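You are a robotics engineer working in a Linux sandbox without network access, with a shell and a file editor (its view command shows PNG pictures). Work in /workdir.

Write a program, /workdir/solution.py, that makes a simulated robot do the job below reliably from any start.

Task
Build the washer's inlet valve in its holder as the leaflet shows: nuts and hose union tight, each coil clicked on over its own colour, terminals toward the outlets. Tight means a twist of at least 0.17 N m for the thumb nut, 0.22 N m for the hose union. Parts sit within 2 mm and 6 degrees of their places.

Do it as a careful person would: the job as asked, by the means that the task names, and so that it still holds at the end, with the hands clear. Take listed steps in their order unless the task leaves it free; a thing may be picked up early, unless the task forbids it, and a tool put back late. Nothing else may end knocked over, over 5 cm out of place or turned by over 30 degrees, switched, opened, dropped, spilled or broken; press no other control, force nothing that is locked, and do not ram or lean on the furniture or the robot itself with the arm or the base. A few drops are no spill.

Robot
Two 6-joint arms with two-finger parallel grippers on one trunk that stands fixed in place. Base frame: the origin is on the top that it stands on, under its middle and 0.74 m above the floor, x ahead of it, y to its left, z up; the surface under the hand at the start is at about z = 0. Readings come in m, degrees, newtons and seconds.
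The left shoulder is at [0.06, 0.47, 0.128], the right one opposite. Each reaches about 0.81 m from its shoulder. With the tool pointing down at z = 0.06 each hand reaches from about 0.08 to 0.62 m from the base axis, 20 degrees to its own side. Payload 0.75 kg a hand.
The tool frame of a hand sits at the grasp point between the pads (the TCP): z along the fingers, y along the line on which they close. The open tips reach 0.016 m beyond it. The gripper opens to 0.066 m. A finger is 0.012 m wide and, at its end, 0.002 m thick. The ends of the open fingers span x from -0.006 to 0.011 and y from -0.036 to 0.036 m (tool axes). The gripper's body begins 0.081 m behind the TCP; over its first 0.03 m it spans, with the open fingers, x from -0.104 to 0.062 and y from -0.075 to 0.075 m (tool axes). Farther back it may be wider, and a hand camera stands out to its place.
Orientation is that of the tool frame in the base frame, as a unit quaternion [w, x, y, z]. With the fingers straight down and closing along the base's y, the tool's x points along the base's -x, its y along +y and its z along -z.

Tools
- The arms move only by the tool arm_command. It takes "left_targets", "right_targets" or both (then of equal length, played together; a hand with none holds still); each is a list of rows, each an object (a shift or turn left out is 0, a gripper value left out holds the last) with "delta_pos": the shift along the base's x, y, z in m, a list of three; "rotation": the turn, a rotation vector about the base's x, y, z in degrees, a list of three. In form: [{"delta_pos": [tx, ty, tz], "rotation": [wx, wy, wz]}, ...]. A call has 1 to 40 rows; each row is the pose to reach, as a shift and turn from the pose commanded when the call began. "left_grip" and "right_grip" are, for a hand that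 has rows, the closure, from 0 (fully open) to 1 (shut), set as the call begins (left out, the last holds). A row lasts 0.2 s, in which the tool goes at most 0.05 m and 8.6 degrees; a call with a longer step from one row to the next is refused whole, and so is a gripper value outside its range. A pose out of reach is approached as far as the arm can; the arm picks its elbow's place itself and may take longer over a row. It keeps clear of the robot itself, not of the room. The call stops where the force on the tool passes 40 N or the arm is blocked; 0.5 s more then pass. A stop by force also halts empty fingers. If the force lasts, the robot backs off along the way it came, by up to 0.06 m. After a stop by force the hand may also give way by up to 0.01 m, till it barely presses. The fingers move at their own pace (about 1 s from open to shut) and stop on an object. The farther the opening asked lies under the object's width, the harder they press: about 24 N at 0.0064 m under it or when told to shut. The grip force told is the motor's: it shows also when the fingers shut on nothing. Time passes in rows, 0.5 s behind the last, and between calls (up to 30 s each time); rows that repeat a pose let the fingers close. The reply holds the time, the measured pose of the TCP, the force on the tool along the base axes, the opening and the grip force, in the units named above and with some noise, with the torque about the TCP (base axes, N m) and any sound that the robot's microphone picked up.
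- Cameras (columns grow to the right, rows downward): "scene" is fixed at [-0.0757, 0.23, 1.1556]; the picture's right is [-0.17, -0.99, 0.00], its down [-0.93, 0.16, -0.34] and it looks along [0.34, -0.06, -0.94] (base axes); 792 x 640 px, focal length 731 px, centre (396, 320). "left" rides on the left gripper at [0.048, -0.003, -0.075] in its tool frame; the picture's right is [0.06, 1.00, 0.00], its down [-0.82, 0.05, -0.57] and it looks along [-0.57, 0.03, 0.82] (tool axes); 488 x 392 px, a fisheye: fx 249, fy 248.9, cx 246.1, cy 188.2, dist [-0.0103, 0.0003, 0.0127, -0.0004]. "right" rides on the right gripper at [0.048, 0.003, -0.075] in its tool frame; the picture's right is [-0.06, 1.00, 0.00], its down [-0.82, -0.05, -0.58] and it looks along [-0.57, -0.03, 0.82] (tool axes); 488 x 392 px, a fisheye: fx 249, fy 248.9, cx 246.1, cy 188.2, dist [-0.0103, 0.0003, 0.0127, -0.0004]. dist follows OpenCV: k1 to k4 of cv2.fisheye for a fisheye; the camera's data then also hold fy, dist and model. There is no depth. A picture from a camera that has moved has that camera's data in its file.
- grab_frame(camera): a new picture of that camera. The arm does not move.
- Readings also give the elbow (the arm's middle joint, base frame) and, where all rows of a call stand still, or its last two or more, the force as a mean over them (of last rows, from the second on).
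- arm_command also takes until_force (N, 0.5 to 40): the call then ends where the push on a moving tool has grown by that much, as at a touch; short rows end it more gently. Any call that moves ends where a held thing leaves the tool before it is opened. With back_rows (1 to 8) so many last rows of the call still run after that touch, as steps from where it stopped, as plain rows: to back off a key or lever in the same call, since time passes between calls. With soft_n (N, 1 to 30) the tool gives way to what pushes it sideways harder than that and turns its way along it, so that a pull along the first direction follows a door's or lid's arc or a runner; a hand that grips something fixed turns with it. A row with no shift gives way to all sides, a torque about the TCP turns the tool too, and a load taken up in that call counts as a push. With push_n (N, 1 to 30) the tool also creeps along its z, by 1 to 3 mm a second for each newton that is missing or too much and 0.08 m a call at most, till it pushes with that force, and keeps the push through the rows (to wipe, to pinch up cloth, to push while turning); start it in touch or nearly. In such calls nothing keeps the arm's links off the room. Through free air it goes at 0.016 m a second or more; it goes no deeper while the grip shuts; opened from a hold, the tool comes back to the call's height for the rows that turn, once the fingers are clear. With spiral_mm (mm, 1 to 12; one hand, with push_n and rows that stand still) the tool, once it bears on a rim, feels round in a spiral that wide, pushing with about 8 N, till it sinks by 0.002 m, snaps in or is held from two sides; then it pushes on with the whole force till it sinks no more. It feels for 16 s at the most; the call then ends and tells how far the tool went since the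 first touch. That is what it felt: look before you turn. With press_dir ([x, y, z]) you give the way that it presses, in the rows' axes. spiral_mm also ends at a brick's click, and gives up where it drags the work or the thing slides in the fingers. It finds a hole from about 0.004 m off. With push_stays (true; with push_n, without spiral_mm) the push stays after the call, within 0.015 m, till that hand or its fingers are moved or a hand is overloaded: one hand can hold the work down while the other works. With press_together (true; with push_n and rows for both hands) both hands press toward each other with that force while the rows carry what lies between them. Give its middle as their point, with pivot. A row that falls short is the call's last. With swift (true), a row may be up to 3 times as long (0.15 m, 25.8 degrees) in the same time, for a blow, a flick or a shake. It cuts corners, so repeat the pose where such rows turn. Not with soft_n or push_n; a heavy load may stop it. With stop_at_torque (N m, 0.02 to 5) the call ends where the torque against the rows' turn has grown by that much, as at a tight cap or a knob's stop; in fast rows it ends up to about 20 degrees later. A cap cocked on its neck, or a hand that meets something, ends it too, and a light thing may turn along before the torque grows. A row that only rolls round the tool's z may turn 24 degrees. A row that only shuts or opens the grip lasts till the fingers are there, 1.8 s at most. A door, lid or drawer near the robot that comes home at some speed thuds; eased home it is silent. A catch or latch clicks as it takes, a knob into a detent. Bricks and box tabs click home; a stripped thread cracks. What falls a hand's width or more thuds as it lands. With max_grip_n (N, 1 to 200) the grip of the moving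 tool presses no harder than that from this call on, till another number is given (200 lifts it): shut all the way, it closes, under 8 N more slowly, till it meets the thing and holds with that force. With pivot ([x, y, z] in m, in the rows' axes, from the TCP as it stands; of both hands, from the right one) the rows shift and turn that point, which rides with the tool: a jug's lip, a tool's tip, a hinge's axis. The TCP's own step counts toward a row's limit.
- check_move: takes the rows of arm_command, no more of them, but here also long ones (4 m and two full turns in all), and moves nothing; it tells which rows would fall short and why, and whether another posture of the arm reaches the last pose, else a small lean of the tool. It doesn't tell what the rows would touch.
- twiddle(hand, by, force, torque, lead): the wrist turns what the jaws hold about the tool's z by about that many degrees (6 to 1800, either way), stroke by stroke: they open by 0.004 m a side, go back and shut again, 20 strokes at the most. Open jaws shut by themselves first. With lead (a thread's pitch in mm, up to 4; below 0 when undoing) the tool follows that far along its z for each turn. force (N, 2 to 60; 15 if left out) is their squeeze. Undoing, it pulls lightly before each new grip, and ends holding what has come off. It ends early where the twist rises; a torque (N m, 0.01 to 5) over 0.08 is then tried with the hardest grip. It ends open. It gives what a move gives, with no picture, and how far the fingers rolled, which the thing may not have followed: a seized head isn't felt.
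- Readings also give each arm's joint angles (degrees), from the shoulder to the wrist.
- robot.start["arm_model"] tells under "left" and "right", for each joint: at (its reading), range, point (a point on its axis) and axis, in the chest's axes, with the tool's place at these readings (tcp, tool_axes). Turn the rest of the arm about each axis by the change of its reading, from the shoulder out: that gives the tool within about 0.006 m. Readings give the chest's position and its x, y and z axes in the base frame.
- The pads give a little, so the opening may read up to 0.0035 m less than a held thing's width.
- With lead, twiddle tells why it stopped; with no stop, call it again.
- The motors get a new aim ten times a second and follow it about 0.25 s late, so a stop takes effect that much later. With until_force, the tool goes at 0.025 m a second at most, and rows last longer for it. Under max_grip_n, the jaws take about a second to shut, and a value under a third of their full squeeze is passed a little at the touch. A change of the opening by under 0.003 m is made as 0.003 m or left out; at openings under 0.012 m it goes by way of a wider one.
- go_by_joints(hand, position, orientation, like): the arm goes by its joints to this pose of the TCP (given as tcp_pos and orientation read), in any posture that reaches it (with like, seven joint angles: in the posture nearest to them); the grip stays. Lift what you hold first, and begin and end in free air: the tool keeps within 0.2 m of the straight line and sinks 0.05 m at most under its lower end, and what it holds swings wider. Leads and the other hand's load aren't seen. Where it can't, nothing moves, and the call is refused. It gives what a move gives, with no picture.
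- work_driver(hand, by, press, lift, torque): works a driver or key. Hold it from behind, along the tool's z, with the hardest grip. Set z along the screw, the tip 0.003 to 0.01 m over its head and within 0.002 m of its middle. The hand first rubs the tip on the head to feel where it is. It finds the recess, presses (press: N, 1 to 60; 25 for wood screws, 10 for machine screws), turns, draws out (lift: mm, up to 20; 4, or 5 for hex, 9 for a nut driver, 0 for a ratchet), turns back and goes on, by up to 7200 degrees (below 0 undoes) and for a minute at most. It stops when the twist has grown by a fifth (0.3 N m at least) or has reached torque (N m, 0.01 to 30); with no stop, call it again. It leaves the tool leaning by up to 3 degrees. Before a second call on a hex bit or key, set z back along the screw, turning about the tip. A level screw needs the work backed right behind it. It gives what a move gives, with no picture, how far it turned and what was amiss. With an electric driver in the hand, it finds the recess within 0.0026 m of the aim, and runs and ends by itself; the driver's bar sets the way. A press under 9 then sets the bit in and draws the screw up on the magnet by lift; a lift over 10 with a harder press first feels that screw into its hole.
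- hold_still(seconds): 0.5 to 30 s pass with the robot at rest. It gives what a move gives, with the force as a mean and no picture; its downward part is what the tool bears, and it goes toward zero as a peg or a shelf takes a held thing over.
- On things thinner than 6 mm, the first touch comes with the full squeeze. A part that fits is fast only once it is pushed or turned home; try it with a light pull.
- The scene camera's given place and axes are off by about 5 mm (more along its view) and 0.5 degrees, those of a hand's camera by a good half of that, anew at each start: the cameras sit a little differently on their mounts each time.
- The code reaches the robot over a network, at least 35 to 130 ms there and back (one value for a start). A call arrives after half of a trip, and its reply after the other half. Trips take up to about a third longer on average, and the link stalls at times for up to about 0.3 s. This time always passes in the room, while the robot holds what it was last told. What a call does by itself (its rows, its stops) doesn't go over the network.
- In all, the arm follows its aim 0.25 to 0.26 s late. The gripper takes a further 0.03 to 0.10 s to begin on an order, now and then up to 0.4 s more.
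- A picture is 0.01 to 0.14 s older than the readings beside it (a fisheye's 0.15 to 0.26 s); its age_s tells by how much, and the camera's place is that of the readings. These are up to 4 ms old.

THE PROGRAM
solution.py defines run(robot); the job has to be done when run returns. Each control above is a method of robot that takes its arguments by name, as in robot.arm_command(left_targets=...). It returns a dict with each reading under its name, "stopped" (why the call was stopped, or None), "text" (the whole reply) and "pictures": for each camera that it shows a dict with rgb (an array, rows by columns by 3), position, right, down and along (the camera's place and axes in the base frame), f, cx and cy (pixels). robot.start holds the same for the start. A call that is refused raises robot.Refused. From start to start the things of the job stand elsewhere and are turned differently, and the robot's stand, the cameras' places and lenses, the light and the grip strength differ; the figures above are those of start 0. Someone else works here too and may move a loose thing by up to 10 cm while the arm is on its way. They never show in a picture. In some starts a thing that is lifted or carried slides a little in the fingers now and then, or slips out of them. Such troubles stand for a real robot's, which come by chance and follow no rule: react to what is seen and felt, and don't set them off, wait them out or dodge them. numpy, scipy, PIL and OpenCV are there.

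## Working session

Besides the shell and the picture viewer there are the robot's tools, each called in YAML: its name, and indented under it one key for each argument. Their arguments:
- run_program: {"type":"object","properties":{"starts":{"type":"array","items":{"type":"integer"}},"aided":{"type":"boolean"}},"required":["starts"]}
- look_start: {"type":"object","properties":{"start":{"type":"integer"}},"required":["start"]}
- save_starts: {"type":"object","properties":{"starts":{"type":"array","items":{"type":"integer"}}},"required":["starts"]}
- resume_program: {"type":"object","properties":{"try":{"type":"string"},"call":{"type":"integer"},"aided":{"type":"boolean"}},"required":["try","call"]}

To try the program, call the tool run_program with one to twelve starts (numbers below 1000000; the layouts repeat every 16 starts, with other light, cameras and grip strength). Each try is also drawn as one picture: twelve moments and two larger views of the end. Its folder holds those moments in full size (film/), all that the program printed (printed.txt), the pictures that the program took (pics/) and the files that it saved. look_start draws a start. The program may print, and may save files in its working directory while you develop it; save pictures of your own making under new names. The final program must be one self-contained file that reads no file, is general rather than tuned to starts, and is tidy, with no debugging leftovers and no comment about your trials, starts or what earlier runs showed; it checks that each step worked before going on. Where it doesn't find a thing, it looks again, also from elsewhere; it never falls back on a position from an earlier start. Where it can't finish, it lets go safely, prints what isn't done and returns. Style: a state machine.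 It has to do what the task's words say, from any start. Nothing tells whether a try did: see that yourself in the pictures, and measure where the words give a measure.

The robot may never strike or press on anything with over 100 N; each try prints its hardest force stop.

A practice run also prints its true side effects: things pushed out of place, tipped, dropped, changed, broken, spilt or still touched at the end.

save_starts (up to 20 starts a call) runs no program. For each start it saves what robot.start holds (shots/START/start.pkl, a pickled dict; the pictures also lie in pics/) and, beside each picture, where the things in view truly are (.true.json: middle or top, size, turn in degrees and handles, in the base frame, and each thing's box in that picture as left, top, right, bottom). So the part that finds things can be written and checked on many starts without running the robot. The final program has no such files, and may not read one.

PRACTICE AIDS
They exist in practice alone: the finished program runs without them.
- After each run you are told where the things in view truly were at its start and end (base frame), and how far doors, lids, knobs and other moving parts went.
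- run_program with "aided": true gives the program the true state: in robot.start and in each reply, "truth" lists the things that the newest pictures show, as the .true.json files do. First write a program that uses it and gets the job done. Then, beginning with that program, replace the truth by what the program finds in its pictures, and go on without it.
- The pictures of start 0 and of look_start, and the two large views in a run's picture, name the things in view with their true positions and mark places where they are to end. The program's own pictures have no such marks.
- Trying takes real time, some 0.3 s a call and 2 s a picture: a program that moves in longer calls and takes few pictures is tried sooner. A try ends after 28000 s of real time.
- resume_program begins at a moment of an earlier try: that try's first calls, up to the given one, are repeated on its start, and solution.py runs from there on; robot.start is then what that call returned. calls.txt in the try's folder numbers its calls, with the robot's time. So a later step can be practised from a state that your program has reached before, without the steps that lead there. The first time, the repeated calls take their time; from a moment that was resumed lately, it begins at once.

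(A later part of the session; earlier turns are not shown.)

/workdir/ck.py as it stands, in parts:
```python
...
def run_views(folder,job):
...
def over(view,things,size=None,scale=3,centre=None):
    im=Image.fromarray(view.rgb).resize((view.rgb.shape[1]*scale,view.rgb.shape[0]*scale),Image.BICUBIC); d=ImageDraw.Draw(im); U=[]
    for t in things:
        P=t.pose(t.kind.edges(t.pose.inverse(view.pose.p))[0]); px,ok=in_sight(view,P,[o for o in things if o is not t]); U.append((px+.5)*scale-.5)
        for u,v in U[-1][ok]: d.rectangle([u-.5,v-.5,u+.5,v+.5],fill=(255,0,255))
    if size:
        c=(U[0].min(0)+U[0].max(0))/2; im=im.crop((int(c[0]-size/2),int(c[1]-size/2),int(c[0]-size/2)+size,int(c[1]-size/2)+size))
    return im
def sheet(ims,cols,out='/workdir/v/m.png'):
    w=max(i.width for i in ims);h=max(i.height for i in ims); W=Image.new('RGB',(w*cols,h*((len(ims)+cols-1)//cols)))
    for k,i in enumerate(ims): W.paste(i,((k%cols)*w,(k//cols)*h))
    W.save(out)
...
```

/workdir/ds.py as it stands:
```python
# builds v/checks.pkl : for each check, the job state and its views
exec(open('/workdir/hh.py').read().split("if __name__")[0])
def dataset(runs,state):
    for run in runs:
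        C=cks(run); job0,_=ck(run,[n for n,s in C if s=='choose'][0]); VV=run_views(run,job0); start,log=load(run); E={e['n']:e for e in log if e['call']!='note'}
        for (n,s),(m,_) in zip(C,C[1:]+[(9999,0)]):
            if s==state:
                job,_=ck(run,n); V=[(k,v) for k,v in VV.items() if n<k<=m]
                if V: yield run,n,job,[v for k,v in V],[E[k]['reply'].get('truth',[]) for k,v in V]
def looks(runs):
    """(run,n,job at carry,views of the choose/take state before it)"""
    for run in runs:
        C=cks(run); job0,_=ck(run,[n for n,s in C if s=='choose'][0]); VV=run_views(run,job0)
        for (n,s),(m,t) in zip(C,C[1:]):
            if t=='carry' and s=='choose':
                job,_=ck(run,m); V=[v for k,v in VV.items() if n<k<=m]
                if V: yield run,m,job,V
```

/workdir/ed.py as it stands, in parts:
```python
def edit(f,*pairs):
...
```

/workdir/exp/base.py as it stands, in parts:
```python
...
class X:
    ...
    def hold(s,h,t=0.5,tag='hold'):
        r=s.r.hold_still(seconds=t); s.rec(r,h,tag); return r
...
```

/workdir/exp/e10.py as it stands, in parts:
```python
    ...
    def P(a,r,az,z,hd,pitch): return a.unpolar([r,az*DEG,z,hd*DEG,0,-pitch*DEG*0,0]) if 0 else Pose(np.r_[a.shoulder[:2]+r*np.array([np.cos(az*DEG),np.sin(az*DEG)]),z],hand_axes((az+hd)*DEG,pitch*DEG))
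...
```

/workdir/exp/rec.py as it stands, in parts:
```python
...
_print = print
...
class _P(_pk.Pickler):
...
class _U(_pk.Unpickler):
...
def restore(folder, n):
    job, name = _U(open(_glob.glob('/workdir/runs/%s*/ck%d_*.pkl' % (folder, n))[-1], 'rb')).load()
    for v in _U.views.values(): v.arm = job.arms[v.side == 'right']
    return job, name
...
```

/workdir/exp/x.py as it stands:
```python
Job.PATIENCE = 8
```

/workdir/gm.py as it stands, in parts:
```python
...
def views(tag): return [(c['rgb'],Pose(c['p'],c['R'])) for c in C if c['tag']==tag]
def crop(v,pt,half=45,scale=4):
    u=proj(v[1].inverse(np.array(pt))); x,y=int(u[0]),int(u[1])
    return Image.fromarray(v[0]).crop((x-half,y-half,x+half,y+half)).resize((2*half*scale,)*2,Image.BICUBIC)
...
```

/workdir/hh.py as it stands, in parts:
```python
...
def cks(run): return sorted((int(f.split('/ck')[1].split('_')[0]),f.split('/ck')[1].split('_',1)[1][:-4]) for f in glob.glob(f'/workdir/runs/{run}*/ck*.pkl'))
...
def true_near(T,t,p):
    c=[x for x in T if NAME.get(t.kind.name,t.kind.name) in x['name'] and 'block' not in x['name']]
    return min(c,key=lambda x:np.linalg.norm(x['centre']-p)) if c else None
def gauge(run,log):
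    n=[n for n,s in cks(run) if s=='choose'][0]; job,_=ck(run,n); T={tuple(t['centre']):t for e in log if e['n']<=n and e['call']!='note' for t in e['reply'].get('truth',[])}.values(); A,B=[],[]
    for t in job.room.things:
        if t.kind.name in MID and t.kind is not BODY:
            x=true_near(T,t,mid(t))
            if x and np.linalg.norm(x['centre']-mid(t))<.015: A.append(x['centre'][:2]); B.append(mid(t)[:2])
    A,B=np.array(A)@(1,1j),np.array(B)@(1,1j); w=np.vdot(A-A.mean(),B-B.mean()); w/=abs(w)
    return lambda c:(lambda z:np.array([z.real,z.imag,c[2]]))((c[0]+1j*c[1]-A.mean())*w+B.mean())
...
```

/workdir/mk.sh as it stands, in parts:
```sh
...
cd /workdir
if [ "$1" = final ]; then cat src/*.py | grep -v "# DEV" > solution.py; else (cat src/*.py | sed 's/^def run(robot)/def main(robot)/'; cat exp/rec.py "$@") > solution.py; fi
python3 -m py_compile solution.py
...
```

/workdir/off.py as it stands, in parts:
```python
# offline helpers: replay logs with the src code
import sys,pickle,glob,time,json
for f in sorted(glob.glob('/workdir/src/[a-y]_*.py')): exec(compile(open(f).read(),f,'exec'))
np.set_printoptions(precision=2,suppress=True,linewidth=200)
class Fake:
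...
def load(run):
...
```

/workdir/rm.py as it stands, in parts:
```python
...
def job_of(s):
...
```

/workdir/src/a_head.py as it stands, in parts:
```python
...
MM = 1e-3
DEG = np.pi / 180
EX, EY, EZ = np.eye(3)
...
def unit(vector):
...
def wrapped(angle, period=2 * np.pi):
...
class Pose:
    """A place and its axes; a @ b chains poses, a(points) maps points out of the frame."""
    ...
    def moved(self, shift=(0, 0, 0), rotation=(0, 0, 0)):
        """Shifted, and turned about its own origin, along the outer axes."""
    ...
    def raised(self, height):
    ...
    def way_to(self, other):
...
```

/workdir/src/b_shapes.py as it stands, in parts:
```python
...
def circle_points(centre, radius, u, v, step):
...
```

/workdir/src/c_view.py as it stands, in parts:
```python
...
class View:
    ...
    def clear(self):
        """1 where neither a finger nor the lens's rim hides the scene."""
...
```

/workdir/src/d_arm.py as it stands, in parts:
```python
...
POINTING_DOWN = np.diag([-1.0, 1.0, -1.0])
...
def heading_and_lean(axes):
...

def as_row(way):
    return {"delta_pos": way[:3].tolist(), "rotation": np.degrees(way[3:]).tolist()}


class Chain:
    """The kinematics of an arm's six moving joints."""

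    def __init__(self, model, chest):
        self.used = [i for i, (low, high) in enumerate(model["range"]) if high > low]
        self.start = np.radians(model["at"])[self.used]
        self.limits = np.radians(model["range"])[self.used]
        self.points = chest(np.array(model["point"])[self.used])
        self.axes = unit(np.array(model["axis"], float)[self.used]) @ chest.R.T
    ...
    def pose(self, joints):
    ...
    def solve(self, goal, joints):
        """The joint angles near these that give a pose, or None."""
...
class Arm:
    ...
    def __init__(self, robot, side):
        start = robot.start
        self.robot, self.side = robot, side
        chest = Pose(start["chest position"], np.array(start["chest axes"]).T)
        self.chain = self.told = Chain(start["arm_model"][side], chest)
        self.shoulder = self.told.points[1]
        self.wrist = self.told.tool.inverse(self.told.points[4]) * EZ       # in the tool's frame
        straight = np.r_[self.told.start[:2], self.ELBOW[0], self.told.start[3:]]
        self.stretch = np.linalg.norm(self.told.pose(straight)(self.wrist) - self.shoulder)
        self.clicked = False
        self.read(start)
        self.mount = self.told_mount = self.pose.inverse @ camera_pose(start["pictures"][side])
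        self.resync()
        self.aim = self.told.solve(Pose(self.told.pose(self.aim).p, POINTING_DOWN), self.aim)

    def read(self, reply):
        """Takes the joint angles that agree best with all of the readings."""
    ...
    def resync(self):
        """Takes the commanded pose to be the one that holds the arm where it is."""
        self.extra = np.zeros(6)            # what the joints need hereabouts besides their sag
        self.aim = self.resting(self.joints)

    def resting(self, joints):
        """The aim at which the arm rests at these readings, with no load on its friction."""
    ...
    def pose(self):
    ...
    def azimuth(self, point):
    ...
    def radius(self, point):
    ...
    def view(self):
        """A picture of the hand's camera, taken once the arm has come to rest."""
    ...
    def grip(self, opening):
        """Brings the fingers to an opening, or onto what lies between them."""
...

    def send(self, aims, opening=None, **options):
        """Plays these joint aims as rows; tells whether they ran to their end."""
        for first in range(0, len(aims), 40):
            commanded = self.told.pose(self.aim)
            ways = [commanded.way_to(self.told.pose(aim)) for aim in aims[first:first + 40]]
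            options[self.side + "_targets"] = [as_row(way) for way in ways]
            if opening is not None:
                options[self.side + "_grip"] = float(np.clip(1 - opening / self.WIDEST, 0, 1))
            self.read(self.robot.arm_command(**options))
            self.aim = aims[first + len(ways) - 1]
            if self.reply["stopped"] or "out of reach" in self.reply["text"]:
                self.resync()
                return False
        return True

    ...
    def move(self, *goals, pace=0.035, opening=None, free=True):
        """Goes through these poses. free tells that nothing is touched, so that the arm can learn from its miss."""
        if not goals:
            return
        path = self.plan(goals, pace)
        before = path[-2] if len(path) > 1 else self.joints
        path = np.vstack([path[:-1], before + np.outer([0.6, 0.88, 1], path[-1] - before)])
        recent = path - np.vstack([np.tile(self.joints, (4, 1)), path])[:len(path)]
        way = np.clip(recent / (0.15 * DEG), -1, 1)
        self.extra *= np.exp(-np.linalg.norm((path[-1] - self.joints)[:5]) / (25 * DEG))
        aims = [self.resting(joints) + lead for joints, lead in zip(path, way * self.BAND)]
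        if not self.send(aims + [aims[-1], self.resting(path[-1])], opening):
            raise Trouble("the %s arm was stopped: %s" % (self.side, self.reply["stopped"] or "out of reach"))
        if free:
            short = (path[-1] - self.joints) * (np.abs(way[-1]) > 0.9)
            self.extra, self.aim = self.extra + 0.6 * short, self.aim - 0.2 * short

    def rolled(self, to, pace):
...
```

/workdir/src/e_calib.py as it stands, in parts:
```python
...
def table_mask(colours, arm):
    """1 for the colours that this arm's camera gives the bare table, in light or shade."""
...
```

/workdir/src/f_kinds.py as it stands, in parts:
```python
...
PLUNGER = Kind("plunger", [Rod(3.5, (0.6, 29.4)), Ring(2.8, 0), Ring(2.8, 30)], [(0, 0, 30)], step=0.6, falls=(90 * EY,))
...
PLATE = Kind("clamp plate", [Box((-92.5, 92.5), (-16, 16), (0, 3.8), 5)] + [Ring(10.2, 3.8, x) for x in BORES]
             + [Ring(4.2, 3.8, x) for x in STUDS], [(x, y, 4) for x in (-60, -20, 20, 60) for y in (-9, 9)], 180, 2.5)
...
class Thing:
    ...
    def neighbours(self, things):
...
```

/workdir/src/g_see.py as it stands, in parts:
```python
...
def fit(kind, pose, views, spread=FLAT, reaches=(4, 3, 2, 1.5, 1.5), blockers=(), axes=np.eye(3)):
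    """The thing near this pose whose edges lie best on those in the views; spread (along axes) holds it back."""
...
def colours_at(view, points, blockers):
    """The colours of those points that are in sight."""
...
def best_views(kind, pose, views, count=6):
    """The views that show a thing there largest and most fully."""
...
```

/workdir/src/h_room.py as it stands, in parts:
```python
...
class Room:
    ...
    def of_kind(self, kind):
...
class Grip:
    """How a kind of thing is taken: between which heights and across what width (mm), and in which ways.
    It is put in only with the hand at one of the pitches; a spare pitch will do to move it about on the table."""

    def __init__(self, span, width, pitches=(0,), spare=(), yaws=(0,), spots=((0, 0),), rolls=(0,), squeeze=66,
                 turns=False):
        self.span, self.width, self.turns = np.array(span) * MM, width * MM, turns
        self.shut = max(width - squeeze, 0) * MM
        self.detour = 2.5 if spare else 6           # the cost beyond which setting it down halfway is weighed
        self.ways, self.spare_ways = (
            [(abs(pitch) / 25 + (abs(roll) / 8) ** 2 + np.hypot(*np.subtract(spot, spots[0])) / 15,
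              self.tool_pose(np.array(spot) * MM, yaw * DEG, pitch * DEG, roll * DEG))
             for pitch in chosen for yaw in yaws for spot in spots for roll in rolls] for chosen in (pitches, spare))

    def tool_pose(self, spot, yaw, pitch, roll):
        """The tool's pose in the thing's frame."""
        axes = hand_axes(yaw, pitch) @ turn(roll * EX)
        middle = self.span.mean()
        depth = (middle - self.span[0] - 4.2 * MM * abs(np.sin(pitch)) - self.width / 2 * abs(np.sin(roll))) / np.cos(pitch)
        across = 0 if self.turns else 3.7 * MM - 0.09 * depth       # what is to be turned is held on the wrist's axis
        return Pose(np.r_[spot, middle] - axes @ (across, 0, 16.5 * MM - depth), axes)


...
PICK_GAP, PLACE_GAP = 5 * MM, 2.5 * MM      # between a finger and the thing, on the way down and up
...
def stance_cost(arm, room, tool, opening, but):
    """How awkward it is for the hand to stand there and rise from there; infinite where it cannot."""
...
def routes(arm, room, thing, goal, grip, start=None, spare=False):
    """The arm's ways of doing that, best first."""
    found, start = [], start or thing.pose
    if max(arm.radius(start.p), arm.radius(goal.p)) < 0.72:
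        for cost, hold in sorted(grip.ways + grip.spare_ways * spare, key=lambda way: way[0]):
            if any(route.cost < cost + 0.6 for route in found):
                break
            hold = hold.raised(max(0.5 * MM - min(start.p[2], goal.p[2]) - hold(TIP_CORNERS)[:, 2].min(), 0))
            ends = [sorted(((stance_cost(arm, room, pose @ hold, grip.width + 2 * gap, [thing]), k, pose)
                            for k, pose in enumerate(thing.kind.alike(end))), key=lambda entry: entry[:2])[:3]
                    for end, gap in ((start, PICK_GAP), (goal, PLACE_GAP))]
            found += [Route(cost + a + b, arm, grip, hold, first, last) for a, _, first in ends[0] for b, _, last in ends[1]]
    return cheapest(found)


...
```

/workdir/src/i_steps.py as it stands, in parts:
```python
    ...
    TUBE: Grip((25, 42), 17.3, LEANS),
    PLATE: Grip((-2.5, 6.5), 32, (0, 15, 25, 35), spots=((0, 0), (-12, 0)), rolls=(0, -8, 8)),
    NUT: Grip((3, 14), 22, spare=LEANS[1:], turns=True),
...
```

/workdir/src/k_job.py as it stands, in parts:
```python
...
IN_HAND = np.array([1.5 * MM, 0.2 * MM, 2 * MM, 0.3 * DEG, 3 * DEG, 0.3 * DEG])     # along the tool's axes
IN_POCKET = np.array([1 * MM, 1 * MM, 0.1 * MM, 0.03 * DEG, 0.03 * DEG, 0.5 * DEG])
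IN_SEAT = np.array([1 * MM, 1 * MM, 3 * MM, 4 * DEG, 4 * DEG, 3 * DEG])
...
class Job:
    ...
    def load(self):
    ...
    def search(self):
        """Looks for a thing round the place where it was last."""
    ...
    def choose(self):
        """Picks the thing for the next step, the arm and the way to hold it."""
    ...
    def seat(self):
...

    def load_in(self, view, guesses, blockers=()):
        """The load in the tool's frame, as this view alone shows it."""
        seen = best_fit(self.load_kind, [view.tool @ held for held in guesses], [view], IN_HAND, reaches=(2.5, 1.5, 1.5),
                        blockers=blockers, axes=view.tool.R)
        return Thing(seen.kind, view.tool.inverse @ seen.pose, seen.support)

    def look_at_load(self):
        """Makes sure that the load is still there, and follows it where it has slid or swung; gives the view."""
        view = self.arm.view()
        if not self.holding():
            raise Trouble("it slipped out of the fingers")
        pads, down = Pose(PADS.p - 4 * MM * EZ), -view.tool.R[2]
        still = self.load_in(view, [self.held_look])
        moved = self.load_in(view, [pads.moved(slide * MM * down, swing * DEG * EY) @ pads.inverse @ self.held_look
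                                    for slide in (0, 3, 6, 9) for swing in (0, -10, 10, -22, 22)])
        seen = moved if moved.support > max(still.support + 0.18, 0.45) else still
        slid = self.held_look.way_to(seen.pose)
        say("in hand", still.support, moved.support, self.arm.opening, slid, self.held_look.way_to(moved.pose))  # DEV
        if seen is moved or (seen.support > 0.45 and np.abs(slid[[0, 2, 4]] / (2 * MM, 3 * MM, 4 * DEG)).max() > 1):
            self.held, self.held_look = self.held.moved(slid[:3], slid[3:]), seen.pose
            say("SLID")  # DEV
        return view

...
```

View /workdir/v/m.png

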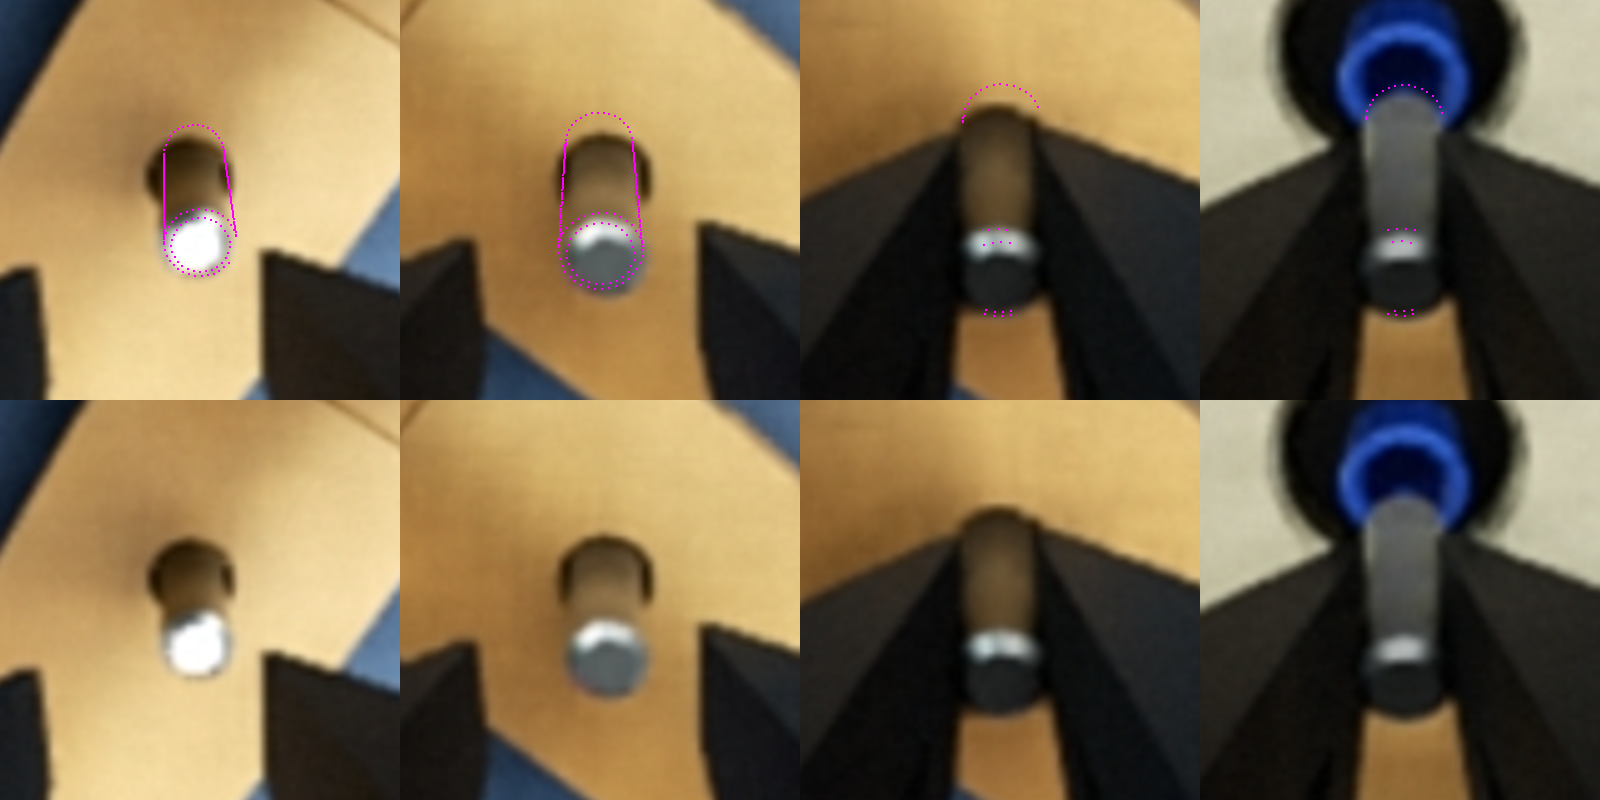

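```bash
cd /workdir && cat > t.py <<'E'
exec(open('/workdir/ds.py').read())
D=[]
for run in ['028_start32','028_start33','028_start34','028_start35','032_start38','032_start39','032_start40','033_start38','033_start39','033_start40']:
    start,log=load(run); G=gauge(run,log); E={e['n']:e for e in log if e['call']!='note'}; C=cks(run)
    job0,_=ck(run,[n for n,s in C if s=='choose'][0]); VV=run_views(run,job0)
    for i,(n,s) in enumerate(C):
        if s=='carry':
            job,_=ck(run,n)
            if job.thing.kind is not PLUNGER or job.held is None: continue
            p=[m for m,s in C if s=='choose' and m<n][-1]
            pre=[k for k in VV if p<k<n]; post=[k for k in VV if n<k<=C[i+1][0]]
            if not post or C[i-1][1]=='recover': continue
            tr={}
            for k in pre+post[:1]:
                v=VV[k]; v.arm=job.arm; x=true_near(E[k]['reply']['truth'],job.thing,v.tool.p); tr[k]=(G(x['centre']),x.get('tilt'))
            D.append((run,n,job,[VV[k] for k in pre],VV[post[0]],[tr[k] for k in pre+post[:1]]))
    del log,E,VV
XS=np.arange(-6,6.1,.5)
def score(kind,pose,view,blockers=()):
    return fit(kind,pose,[view],np.array([.15*MM,.2*MM,.2*MM,.3*DEG,.3*DEG,.3*DEG]),reaches=(1.5,1.5),blockers=blockers,axes=view.tool.R).support
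ims=[]
for run,n,job,pre,v,tr in D:
    held=job.held; 
    errs=[(w.tool.R.T@(t[0]-(w.tool@held)(15*MM*EZ))*1000) for w,t in zip((pre[-1],v),tr[-2:])]; e=np.mean(errs,0)
    hx=held.R.T@EX; hx[2]=0; hx=unit(hx); ex=(np.array(e)@held.R@hx)
    line=''
    for w,bl in ((pre[-1],job.thing.neighbours(job.room.things)),(v,())):
        S=np.array([score(PLUNGER,w.tool@held@Pose(hx*(ex+x)*MM),w,bl) for x in XS]); line+=' |'+''.join(str(min(9,int(s*12))) for s in S)+'| %+.1f'%XS[S.argmax()]
    _print(run[2:3],run[-2:],n,job.arm.side[0],'%+.1f t%d'%(ex,tr[-1][1]),line)
    ims.append(over(v,[Thing(PLUNGER,v.tool@held@Pose(hx*ex*MM))],240,3).crop((60,0,180,240)))
sheet(ims,14)
import pickle; _P(open('v/plunger.pkl','wb'))
E
time python3 t.py
```

```text
8 32 358 l -0.4 t1  |0110000011024322111222222| +0.0 |2222233334466433222222222| +0.0
8 32 388 r -0.9 t0  |1011000001014542221122332| +0.5 |2222223334467653333222222| +0.0
8 32 597 r -0.7 t0  |1110000010024533211123322| +0.5 |2233333444566543222322211| -0.5
8 33 255 l -0.5 t1  |2111000002244422100011211| +0.0 |1100000002234444211111100| +1.0
8 33 298 l +0.2 t1  |0000000101343221111212111| -0.5 |1112233554774332332333322| -0.5
8 33 376 r +0.3 t1  |1000000101341200000021012| -0.5 |1000000112552211111123322| -0.5
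8 33 547 l +0.7 t1  |0000001113432200000121122| -1.0 |0000001114532211111232123| -1.0
8 34 264 l -0.3 t1  |0100000110245322111123311| +0.0 |2322333333566433233222211| -0.5
8 34 364 r -0.2 t0  |1100000110246222111233222| +0.0 |2222222334676433322222332| -0.5
8 34 519 l +1.8 t0  |0000001341210000001001211| -2.0 |0111001354222432133211112| -2.0
8 34 561 r +0.1 t0  |1000000010243110000012212| -0.5 |1000000011364221111112222| -0.5
2 38 246 r +1.6 t0  |0000001342134322222223421| +0.0 |1211222344577554322223322| -0.5
2 38 277 r +0.4 t0  |1000001102552211111243223| -1.0 |2222234446764433222232234| -1.0
2 38 304 r -0.3 t0  |1200000021134210000001211| +0.0 |0100000022234321001112222| +0.0
2 39 265 l +0.1 t1  |1100000010133210000001101| +0.0 |0100000011354221123433321| -0.5
2 39 302 l +0.2 t1  |1000000111342111111123212| -0.5 |2221112222332111100012123| -1.0
2 39 330 r -4.8 t0  |1110000021135220000002301| +0.0 |1211111011145221000012334| +0.0
2 40 253 l -0.5 t1  |0110000001115422000000121| +0.0 |0100011101126521001321221| +0.0
2 40 285 l -5.2 t0  |0110000011133211112224432| +5.0 |1110000111133111000012212| +0.0
2 40 325 r +0.2 t0  |1000000111342110000012012| -0.5 |1100000111253111112233111| -0.5
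3 38 242 r +0.0 t1  |0000000122233211111113432| +5.0 |2232222233466533323444444| +0.0
3 38 293 r -0.6 t0  |1011111111112452211111244| +1.0 |2223222334446776543333333| +0.5
3 38 331 r +0.4 t0  |1200000020243210011113212| -0.5 |2221001123564322112223334| -0.5
3 39 245 l -0.3 t0  |0100000000223300001112211| +0.0 |0100001122455433222223323| -0.5
3 39 277 l -1.2 t1  |0000000010144222111123322| -0.5 |1221222334444443322222211| +0.0
3 39 314 r +0.7 t0  |1100000010234110000012212| +0.0 |3321101222455421221112212| -0.5
3 40 256 l -0.1 t0  |2110000001144341000001101| +0.0 |1100000010245422111112223| +0.0
3 40 291 r +0.4 t1  |0110000110125522111124322| +0.0 |2232233345655533332222222| -1.0
3 40 328 r -1.0 t0  |1000000010244110000002101| -0.5 |1100000011365211111135323| -0.5
real	0m10.588s
user	0m9.378s
sys	0m1.116s
```

View /workdir/v/m.png

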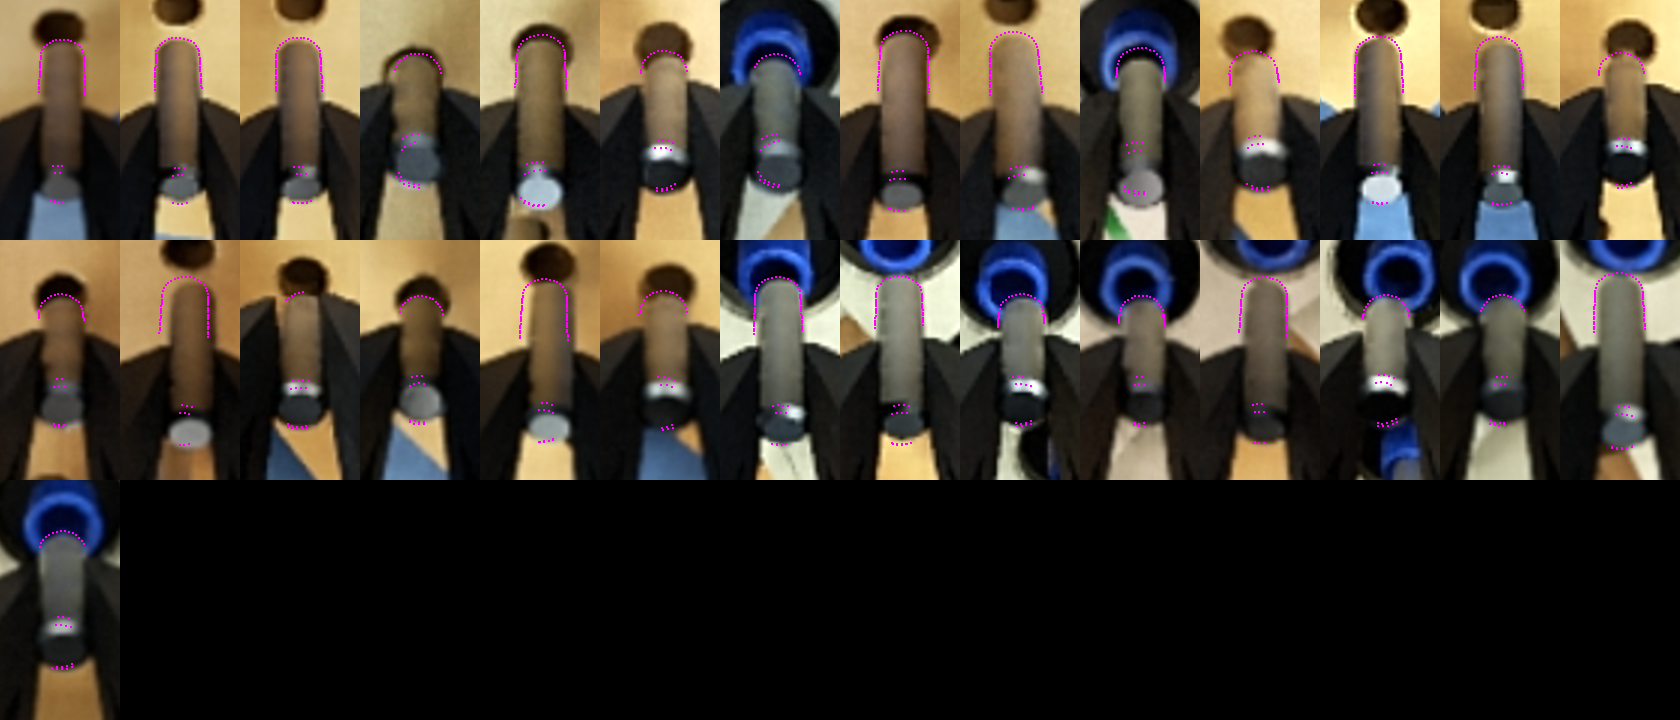

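```bash
cd /workdir && python3 - <<'E'
from ed import edit
edit('src/d_arm.py',
("        self.aim = self.told.solve(Pose(self.told.pose(self.aim).p, POINTING_DOWN), self.aim)\n","        self.commanded.R = POINTING_DOWN\n"),
("        self.aim = self.resting(self.joints)\n","        self.note_aim(self.resting(self.joints))\n\n    def note_aim(self, aim):\n        self.aim, self.commanded = aim, self.told.pose(aim)\n"),
("""            commanded = self.told.pose(self.aim)
            ways = [commanded.way_to(self.told.pose(aim)) for aim in aims[first:first + 40]]
            options[self.side + "_targets"] = [as_row(way) for way in ways]
""","""            batch = aims[first:first + 40]
            options[self.side + "_targets"] = self.rows(batch)
"""),
("            self.aim = aims[first + len(ways) - 1]\n","            self.note_aim(batch[-1])\n"),
("    def send(self, aims,","""    def rows(self, aims):
        ways = [self.commanded.way_to(self.told.pose(aim)) for aim in aims]
        return [{"delta_pos": way[:3].tolist(), "rotation": np.degrees(way[3:]).tolist()} for way in ways]

    def send(self, aims,"""),
(("def as_row(way):","class Chain"),""),
("""        commanded = self.told.pose(self.aim)
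        rows = [as_row(commanded.way_to(self.told.pose(aim))) for aim in aims]
        short = re.search(r"fall short: rows? (\\d+)", self.robot.check_move(**{self.side + "_targets": rows})["text"])
""","""        answer = self.robot.check_move(**{self.side + "_targets": self.rows(aims)})
        short = re.search(r"fall short: rows? (\\d+)", answer["text"])
"""),
("            self.extra, self.aim = self.extra + 0.6 * short, self.aim - 0.2 * short\n","            self.extra += 0.6 * short\n            self.note_aim(self.aim - 0.2 * short)\n"))
edit('src/h_room.py',
('''    It is put in only with the hand at one of the pitches; a spare pitch will do to move it about on the table."""''',
 '''    It is put in only with the hand at one of the pitches; a spare pitch will do to move it about on the table.
    The fingers need room only till it is within drop (mm) of its seat."""'''),
("                 turns=False):\n        self.span, self.width, self.turns = np.array(span) * MM, width * MM, turns\n",
 "                 turns=False, drop=0):\n        self.span, self.width, self.turns, self.drop = np.array(span) * MM, width * MM, turns, drop * MM\n"),
(" - self.width / 2 * abs(np.sin(roll))) / np.cos(pitch)",") / np.cos(pitch)"),
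("""stance_cost(arm, room, pose @ hold, grip.width + 2 * gap, [thing]), k, pose)""","""stance_cost(arm, room, pose.raised(rise) @ hold, grip.width + 2 * gap, [thing]), k, pose)"""),
("for end, gap in ((start, PICK_GAP), (goal, PLACE_GAP))]","for end, gap, rise in ((start, PICK_GAP, 0), (goal, PLACE_GAP, grip.drop))]"))
edit('src/i_steps.py',("Grip((-2.5, 6.5), 32, (0, 15, 25, 35), spots=((0, 0), (-12, 0)), rolls=(0, -8, 8))","Grip((-3.5, 7.5), 32, (0, 15, 25, 35), spots=((0, 0), (-12, 0)), rolls=(0, -4, 4, -8, 8), drop=2.5)"))
edit('src/k_job.py',
("IN_POCKET =","UNMOVED = np.array([0.4 * MM, 0.2 * MM, 0.2 * MM, 0.3 * DEG, 0.3 * DEG, 0.3 * DEG])\nIN_POCKET ="),
("""    def load_in(self, view, guesses, blockers=()):""","""    def load_in(self, view, guesses, blockers=(), spread=IN_HAND):"""),
("[view], IN_HAND, reaches=(2.5, 1.5, 1.5),","[view], spread, reaches=(2.5, 1.5, 1.5),"),
("""        still = self.load_in(view, [self.held_look])
""","""        if self.thing.kind is PLUNGER:          # its ends show plainly only now that it is out of its rack
            shifts = np.outer(np.linspace(-3 * MM, 3 * MM, 9), np.cross(EY, down))
            seen = self.load_in(view, [self.held.moved(shift) for shift in shifts], spread=UNMOVED)
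            say("plunger", seen.support, self.held.way_to(seen.pose))  # DEV
            if seen.support > 0.25:
                self.held = self.held_look = seen.pose
        still = self.load_in(view, [self.held_look])
"""))
edit('exp/rec.py',("    for v in _U.views.values(): v.arm","    for a in job.arms: hasattr(a, 'commanded') or a.note_aim(a.aim)\n    for v in _U.views.values(): v.arm"))
E
grep -n "self.aim =\|self.aim,.*=\|arm.aim" src/*.py; ./mk.sh exp/x.py
cat > t.py <<'E'
exec(open('/workdir/ds.py').read())
out=[]
def say(*a): out.append(' '.join(map(_fmt,a)))
for run in ['032_start38','032_start39','032_start40','033_start38','033_start39','033_start40']:
  start,log=load(run); G=gauge(run,log); del log
  for run,n,job,V,T in dataset([run],'carry'):
    if job.thing.kind is not PLUNGER or job.held is None: continue
    v=V[0]; a=job.arm; a.opening=v.opening; a.squeeze=5; a.joints=v.joints; a.view=lambda:v; out.clear()
    x=G(true_near(T[0],job.thing,v.tool.p)['centre']); err=lambda:(v.tool.R.T@(x-(v.tool@job.held)(15*MM*EZ))*1000).round(1); e0=err()
    job.look_at_load(); _print(run,n,e0,err(),out[0],out[1][:18],out[2:])
E
python3 t.py
```

```text
src/d_arm.py:119:        self.aim, self.commanded = aim, self.told.pose(aim)
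032_start38 246 [ 1.4 -0.8 -1.1] [-0.  -0.7 -0.7] plunger 0.63 [1.4 -0.1 -0.4 | -0.0 -0.0 0.0] in hand 0.70 0.70  []
032_start38 277 [ 0.3  0.1 -0.8] [ 0.9 -0.  -1. ] plunger 0.63 [-0.6 0.1 0.2 | 0.0 -0.1 -0.0] in hand 0.69 0.69  []
032_start38 304 [-0.3  0.  -0.2] [-0.3 -0.  -0.1] plunger 0.36 [-0.1 0.0 -0.0 | 0.0 0.0 0.0] in hand 0.42 0.42  []
032_start39 265 [-0.2  0.  -0.1] [-0.1 -0.  -0.1] plunger 0.45 [-0.1 0.0 -0.0 | 0.0 -0.0 -0.0] in hand 0.54 0.59  []
032_start39 302 [ 0.1  1.2 -0.7] [ 0.7  1.3 -0.9] plunger 0.35 [-0.6 -0.1 0.2 | -0.0 -0.0 0.0] in hand 0.39 0.40  []
032_start39 330 [-4.8 -0.8 -0.1] [-6.3 -0.8 -0.1] plunger 0.41 [1.5 0.0 0.0 | 0.0 -0.0 0.0] in hand 0.49 0.49  []
032_start40 253 [-0.6 -0.5 -0.6] [-0.4 -0.5 -0.5] plunger 0.54 [-0.2 -0.0 -0.0 | 0.0 0.0 -0.0] in hand 0.57 0.57  []
032_start40 285 [-4.7  1.2  0.8] [-6.2  1.1  1.2] plunger 0.39 [1.5 0.1 -0.4 | 0.0 -0.0 -0.0] in hand 0.43 0.43  []
032_start40 325 [ 0.1  0.6 -0.9] [ 0.2  0.6 -0.9] plunger 0.41 [-0.1 0.0 -0.0 | 0.0 0.0 -0.0] in hand 0.44 0.44  []
033_start38 242 [ 0.1 -0.1  0.7] [ 0.1 -0.2  0.7] plunger 0.55 [0.0 0.1 0.0 | 0.0 -0.1 -0.0] in hand 0.67 0.67  []
033_start38 293 [-0.6 -0.5  0.7] [-0.6 -0.6  0.7] plunger 0.63 [-0.0 0.1 0.0 | 0.0 -0.1 -0.0] in hand 0.70 0.70  []
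033_start38 331 [0.4 0.3 0.4] [0.5 0.2 0.4] plunger 0.52 [-0.1 0.1 0.0 | 0.0 -0.0 0.0] in hand 0.56 0.56  []
033_start39 245 [-0.4  0.1 -0.7] [ 0.4  0.1 -0.7] plunger 0.50 [-0.8 0.1 0.0 | 0.0 -0.0 -0.0] in hand 0.51 0.51  []
033_start39 277 [-1.1  0.1  0.1] [ 0.9  0.1 -0.5] plunger 0.41 [-2.1 0.1 0.6 | 0.0 -0.0 -0.0] in hand 0.46 0.50  []
033_start39 314 [ 0.5  0.  -0.5] [ 0.4  0.  -0.5] plunger 0.50 [0.1 0.0 0.0 | -0.0 0.0 0.0] in hand 0.57 0.57  []
033_start40 256 [-0.4 -0.1  0.2] [-0.3 -0.1  0.2] plunger 0.49 [-0.1 0.0 -0.0 | 0.0 -0.0 0.0] in hand 0.52 0.52  []
033_start40 291 [ 0.3 -0.4  0.3] [ 0.9 -0.5  0.1] plunger 0.50 [-0.7 0.0 0.2 | 0.0 -0.0 -0.0] in hand 0.51 0.53  []
033_start40 328 [-0.8  0.2 -0. ] [ 0.6  0.2 -0.1] plunger 0.57 [-1.4 0.0 0.0 | 0.0 -0.1 0.0] in hand 0.59 0.59  []
```

```bash
cd /workdir && cat > t2.py <<'E'
# plate routes over the surveyed layouts
exec(open('/workdir/rm.py').read().split("if __name__")[0])
import pickle
say=lambda *a:0
os.makedirs('jobs',exist_ok=True)
for s in (17,18,19,20,22,23,24,26,27,28,30,31):
    j,ok=job_of(s); _P(open('jobs/%d.pkl'%s,'wb')).dump((j,'choose'))
    while j.todo[0].kind is not PLATE:
        st=j.step=j.todo.pop(0); t=[t for t in j.room.of_kind(st.kind) if t not in j.built][0]; t.pose=j.seat(); j.built.append(t)
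    j.choose(); r=j.route; a=r.arm; P=j.thing.pose
    print(s,ok,a.side,'cost %.1f'%r.cost,'R'*r.relay,'r %.3f %.3f'%(a.radius(P.p),a.radius(r.goal.p)),'ang %.0f'%(wrapped(P.yaw-a.azimuth(P.p),np.pi)/DEG),np.degrees(heading_and_lean(r.hold.R)[1]).round(),(r.hold.p*1000).round(),flush=True)
E
sed -i '1a import os' t2.py; time python3 t2.py
```

```text
17 True right cost 2.1  r 0.575 0.601 ang 53 [  0. -15.   0.] [ 0.  0. 14.]
18 True right cost 2.5  r 0.620 0.596 ang 48 [  0. -25.   0.] [-2.  0. 15.]
19 True right cost 2.1  r 0.466 0.595 ang 63 [  0. -15.   0.] [ 0.  0. 14.]
20 True right cost 2.0  r 0.545 0.576 ang 44 [  0. -15.   0.] [ 0.  0. 14.]
22 True right cost 3.7  r 0.588 0.577 ang -89 [  4. -15.   0.] [ 0. -1. 14.]
23 True right cost 2.0  r 0.519 0.580 ang 58 [  0. -15.   0.] [ 0.  0. 14.]
24 True right cost 3.3  r 0.615 0.594 ang 64 [  0. -35.   0.] [-5.  0. 14.]
26 True right cost 2.0  r 0.497 0.566 ang 46 [  0. -15.   0.] [ 0.  0. 14.]Traceback (most recent call last):
  File "/workdir/t2.py", line 10, in <module>
    st=j.step=j.todo.pop(0); t=[t for t in j.room.of_kind(st.kind) if t not in j.built][0]; t.pose=j.seat(); j.built.append(t)
                               ~~~~~~~~~~~~~~~~~~~~~~~~~~~~~~~~~~~~~~~~~~~~~~~~~~~~~~~~^^^
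IndexError: list index out of range

real	5m16.297s
user	5m26.488s
sys	0m4.067s
```

```bash
cd /workdir && cat > t2.py <<'E'
exec(open('/workdir/rm.py').read().split("if __name__")[0])
def say(*a): _print(*map(_fmt,a))
j,ok=job_of(27)
say=lambda *a:0
for s in (28,30,31):
    j,ok=job_of(s); _P(open('jobs/%d.pkl'%s,'wb')).dump((j,'choose')); _print(s,ok)
E
time python3 t2.py | grep -v "cand coil\|cand holder\|cand body" | cut -c1-220
```

```text
found holder [159.4  31.1  -0.3] y-89.3 s0.67
found body [260.2 355.2  -0.1] y-98.5 s0.74
   cand clamp plate [ 344.5 -264.3   14.4] y111.2 s0.54 0.65 [1.17 0.93 0.76]
found clamp plate [ 344.5 -264.3   14.4] y111.2 s0.54
   cand rack [  26.3 -218.     0. ] y99.2 s0.75 0.74 [2.22 1.36 0.78]
   cand rack [  24.7 -208.1    0.1] y99.2 s0.60 0.63 [2.33 1.47 0.83]
found rack [  26.3 -218.     0. ] y99.2 s0.75
   cand seal [  35.8 -279.3   22. ] y0.0 s0.65 0.74 [2.09 0.75 0.37]
found seal [  35.8 -279.3   22. ] y0.0 s0.65
found coil [ 103.5 -185.    -0.1] y-82.2 s0.80 coil [ 166.  -162.2   -0. ] y-104.5 s0.75 coil [ 170.4 -274.9    0. ] y-121.2 s0.72
   cand hose union [ 257.1 -291.    -0.1] y-0.0 s0.57 0.68 [1.05 0.83 0.69]
found hose union [ 257.1 -291.    -0.1] y-0.0 s0.57
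   cand thumb nut [ 244.3 -118.7    0.1] y-0.0 s0.76 0.85 [2.59 1.72 0.67]
   cand thumb nut [ 372.8 -109.6    0.1] y-0.0 s0.71 0.88 [2.07 1.17 0.32]
found thumb nut [ 244.3 -118.7    0.1] y-0.0 s0.76 thumb nut [ 372.8 -109.6    0.1] y-0.0 s0.71
   cand guide tube [ 46.1 267.5  -0.1] y0.0 s0.73 0.75 [2.46 1.88 1.49]
   cand guide tube [153.5 206.3  -0.1] y0.0 s0.71 0.75 [2.36 1.81 1.44]
   cand guide tube [287.3 189.4   0.1] y0.0 s0.63 0.54 [2.14 1.65 1.31]
found guide tube [ 46.1 267.5  -0.1] y0.0 s0.73 guide tube [153.5 206.3  -0.1] y0.0 s0.71 guide tube [287.3 189.4   0.1] y0.0 s0.63
   cand diaphragm [ 33.9 217.4   0. ] y-0.0 s0.77 0.82 [0.17 0.17 0.18]
   cand diaphragm [ 43.3 315.9  -0. ] y0.0 s0.76 0.81 [0.16 0.17 0.17]
   cand diaphragm [  3.6 172.1   0.1] y-0.0 s0.71 0.74 [0.25 0.21 0.21]
found diaphragm [ 33.9 217.4   0. ] y-0.0 s0.77 diaphragm [ 43.3 315.9  -0. ] y0.0 s0.76 diaphragm [  3.6 172.1   0.1] y-0.0 s0.71
   cand strainer [162.4 315.2   0.1] y-0.0 s0.61 0.52 [0.55 0.61 1.12]
found strainer [162.4 315.2   0.1] y-0.0 s0.61
   cand plunger [  22.2 -193.5    5. ] y99.2 s0.58 0.30 [2.1  1.61 1.31]
   cand plunger [  28.8 -232.8    5. ] y99.2 s0.54 0.30 [2.53 1.81 1.36]
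found plunger [  22.2 -193.5    5. ] y99.2 s0.58 plunger [  28.8 -232.8    5. ] y99.2 s0.54
28 True
30 False
31 True
real	2m23.611s
user	2m26.597s
sys	0m3.271s
```

```bash
cd /workdir && cat > t2.py <<'E'
exec(open('/workdir/rm.py').read().split("if __name__")[0])
def share(thing,views,others,gap):
    points = circle_points(thing.middle * (1, 1, 0), thing.kind.radius + gap * MM, EX, EY, 4 * MM)[0]
    bare = np.concatenate([table_mask(colours_at(view, points, others + [thing]), view.arm) for view in best_views(thing.kind, thing.pose, views)])
    return '%d/%d=%.2f'%(bare.sum(),len(bare),bare.sum()/max(len(bare),1))
def stands_free(t,v,o):
    r=[share(t,v,o,g) for g in (12,22,30)]
    if min(float(x.split('=')[1]) for x in r[1:])<.75: _print('  %s %s s%.2f'%(t.kind.name,(t.pose.p*1000).round(),t.support),r)
    return True
say=lambda *a:0
for s in (27,30): j,ok=job_of(s); _print(s,ok); _P(open('jobs/%d.pkl'%s,'wb')).dump((j,'choose'))
E
time python3 t2.py
```

```text
  plunger [  29. -233.    5.] s0.54 ['0/0=0.00', '26/57=0.46', '106/129=0.82']
  plunger [  22. -193.    5.] s0.58 ['0/0=0.00', '25/57=0.44', '103/128=0.80']
  plunger [  16. -154.    5.] s0.55 ['0/0=0.00', '35/96=0.36', '142/210=0.68']
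27 True
  plunger [ 109. -172.    5.] s0.57 ['0/0=0.00', '31/76=0.41', '134/158=0.85']
  plunger [ 111. -132.    5.] s0.54 ['0/0=0.00', '28/82=0.34', '141/159=0.89']
  plunger [112. -91.   5.] s0.56 ['0/0=0.00', '55/105=0.52', '217/229=0.95']
30 True
real	1m14.327s
user	1m16.128s
sys	0m1.482s
```

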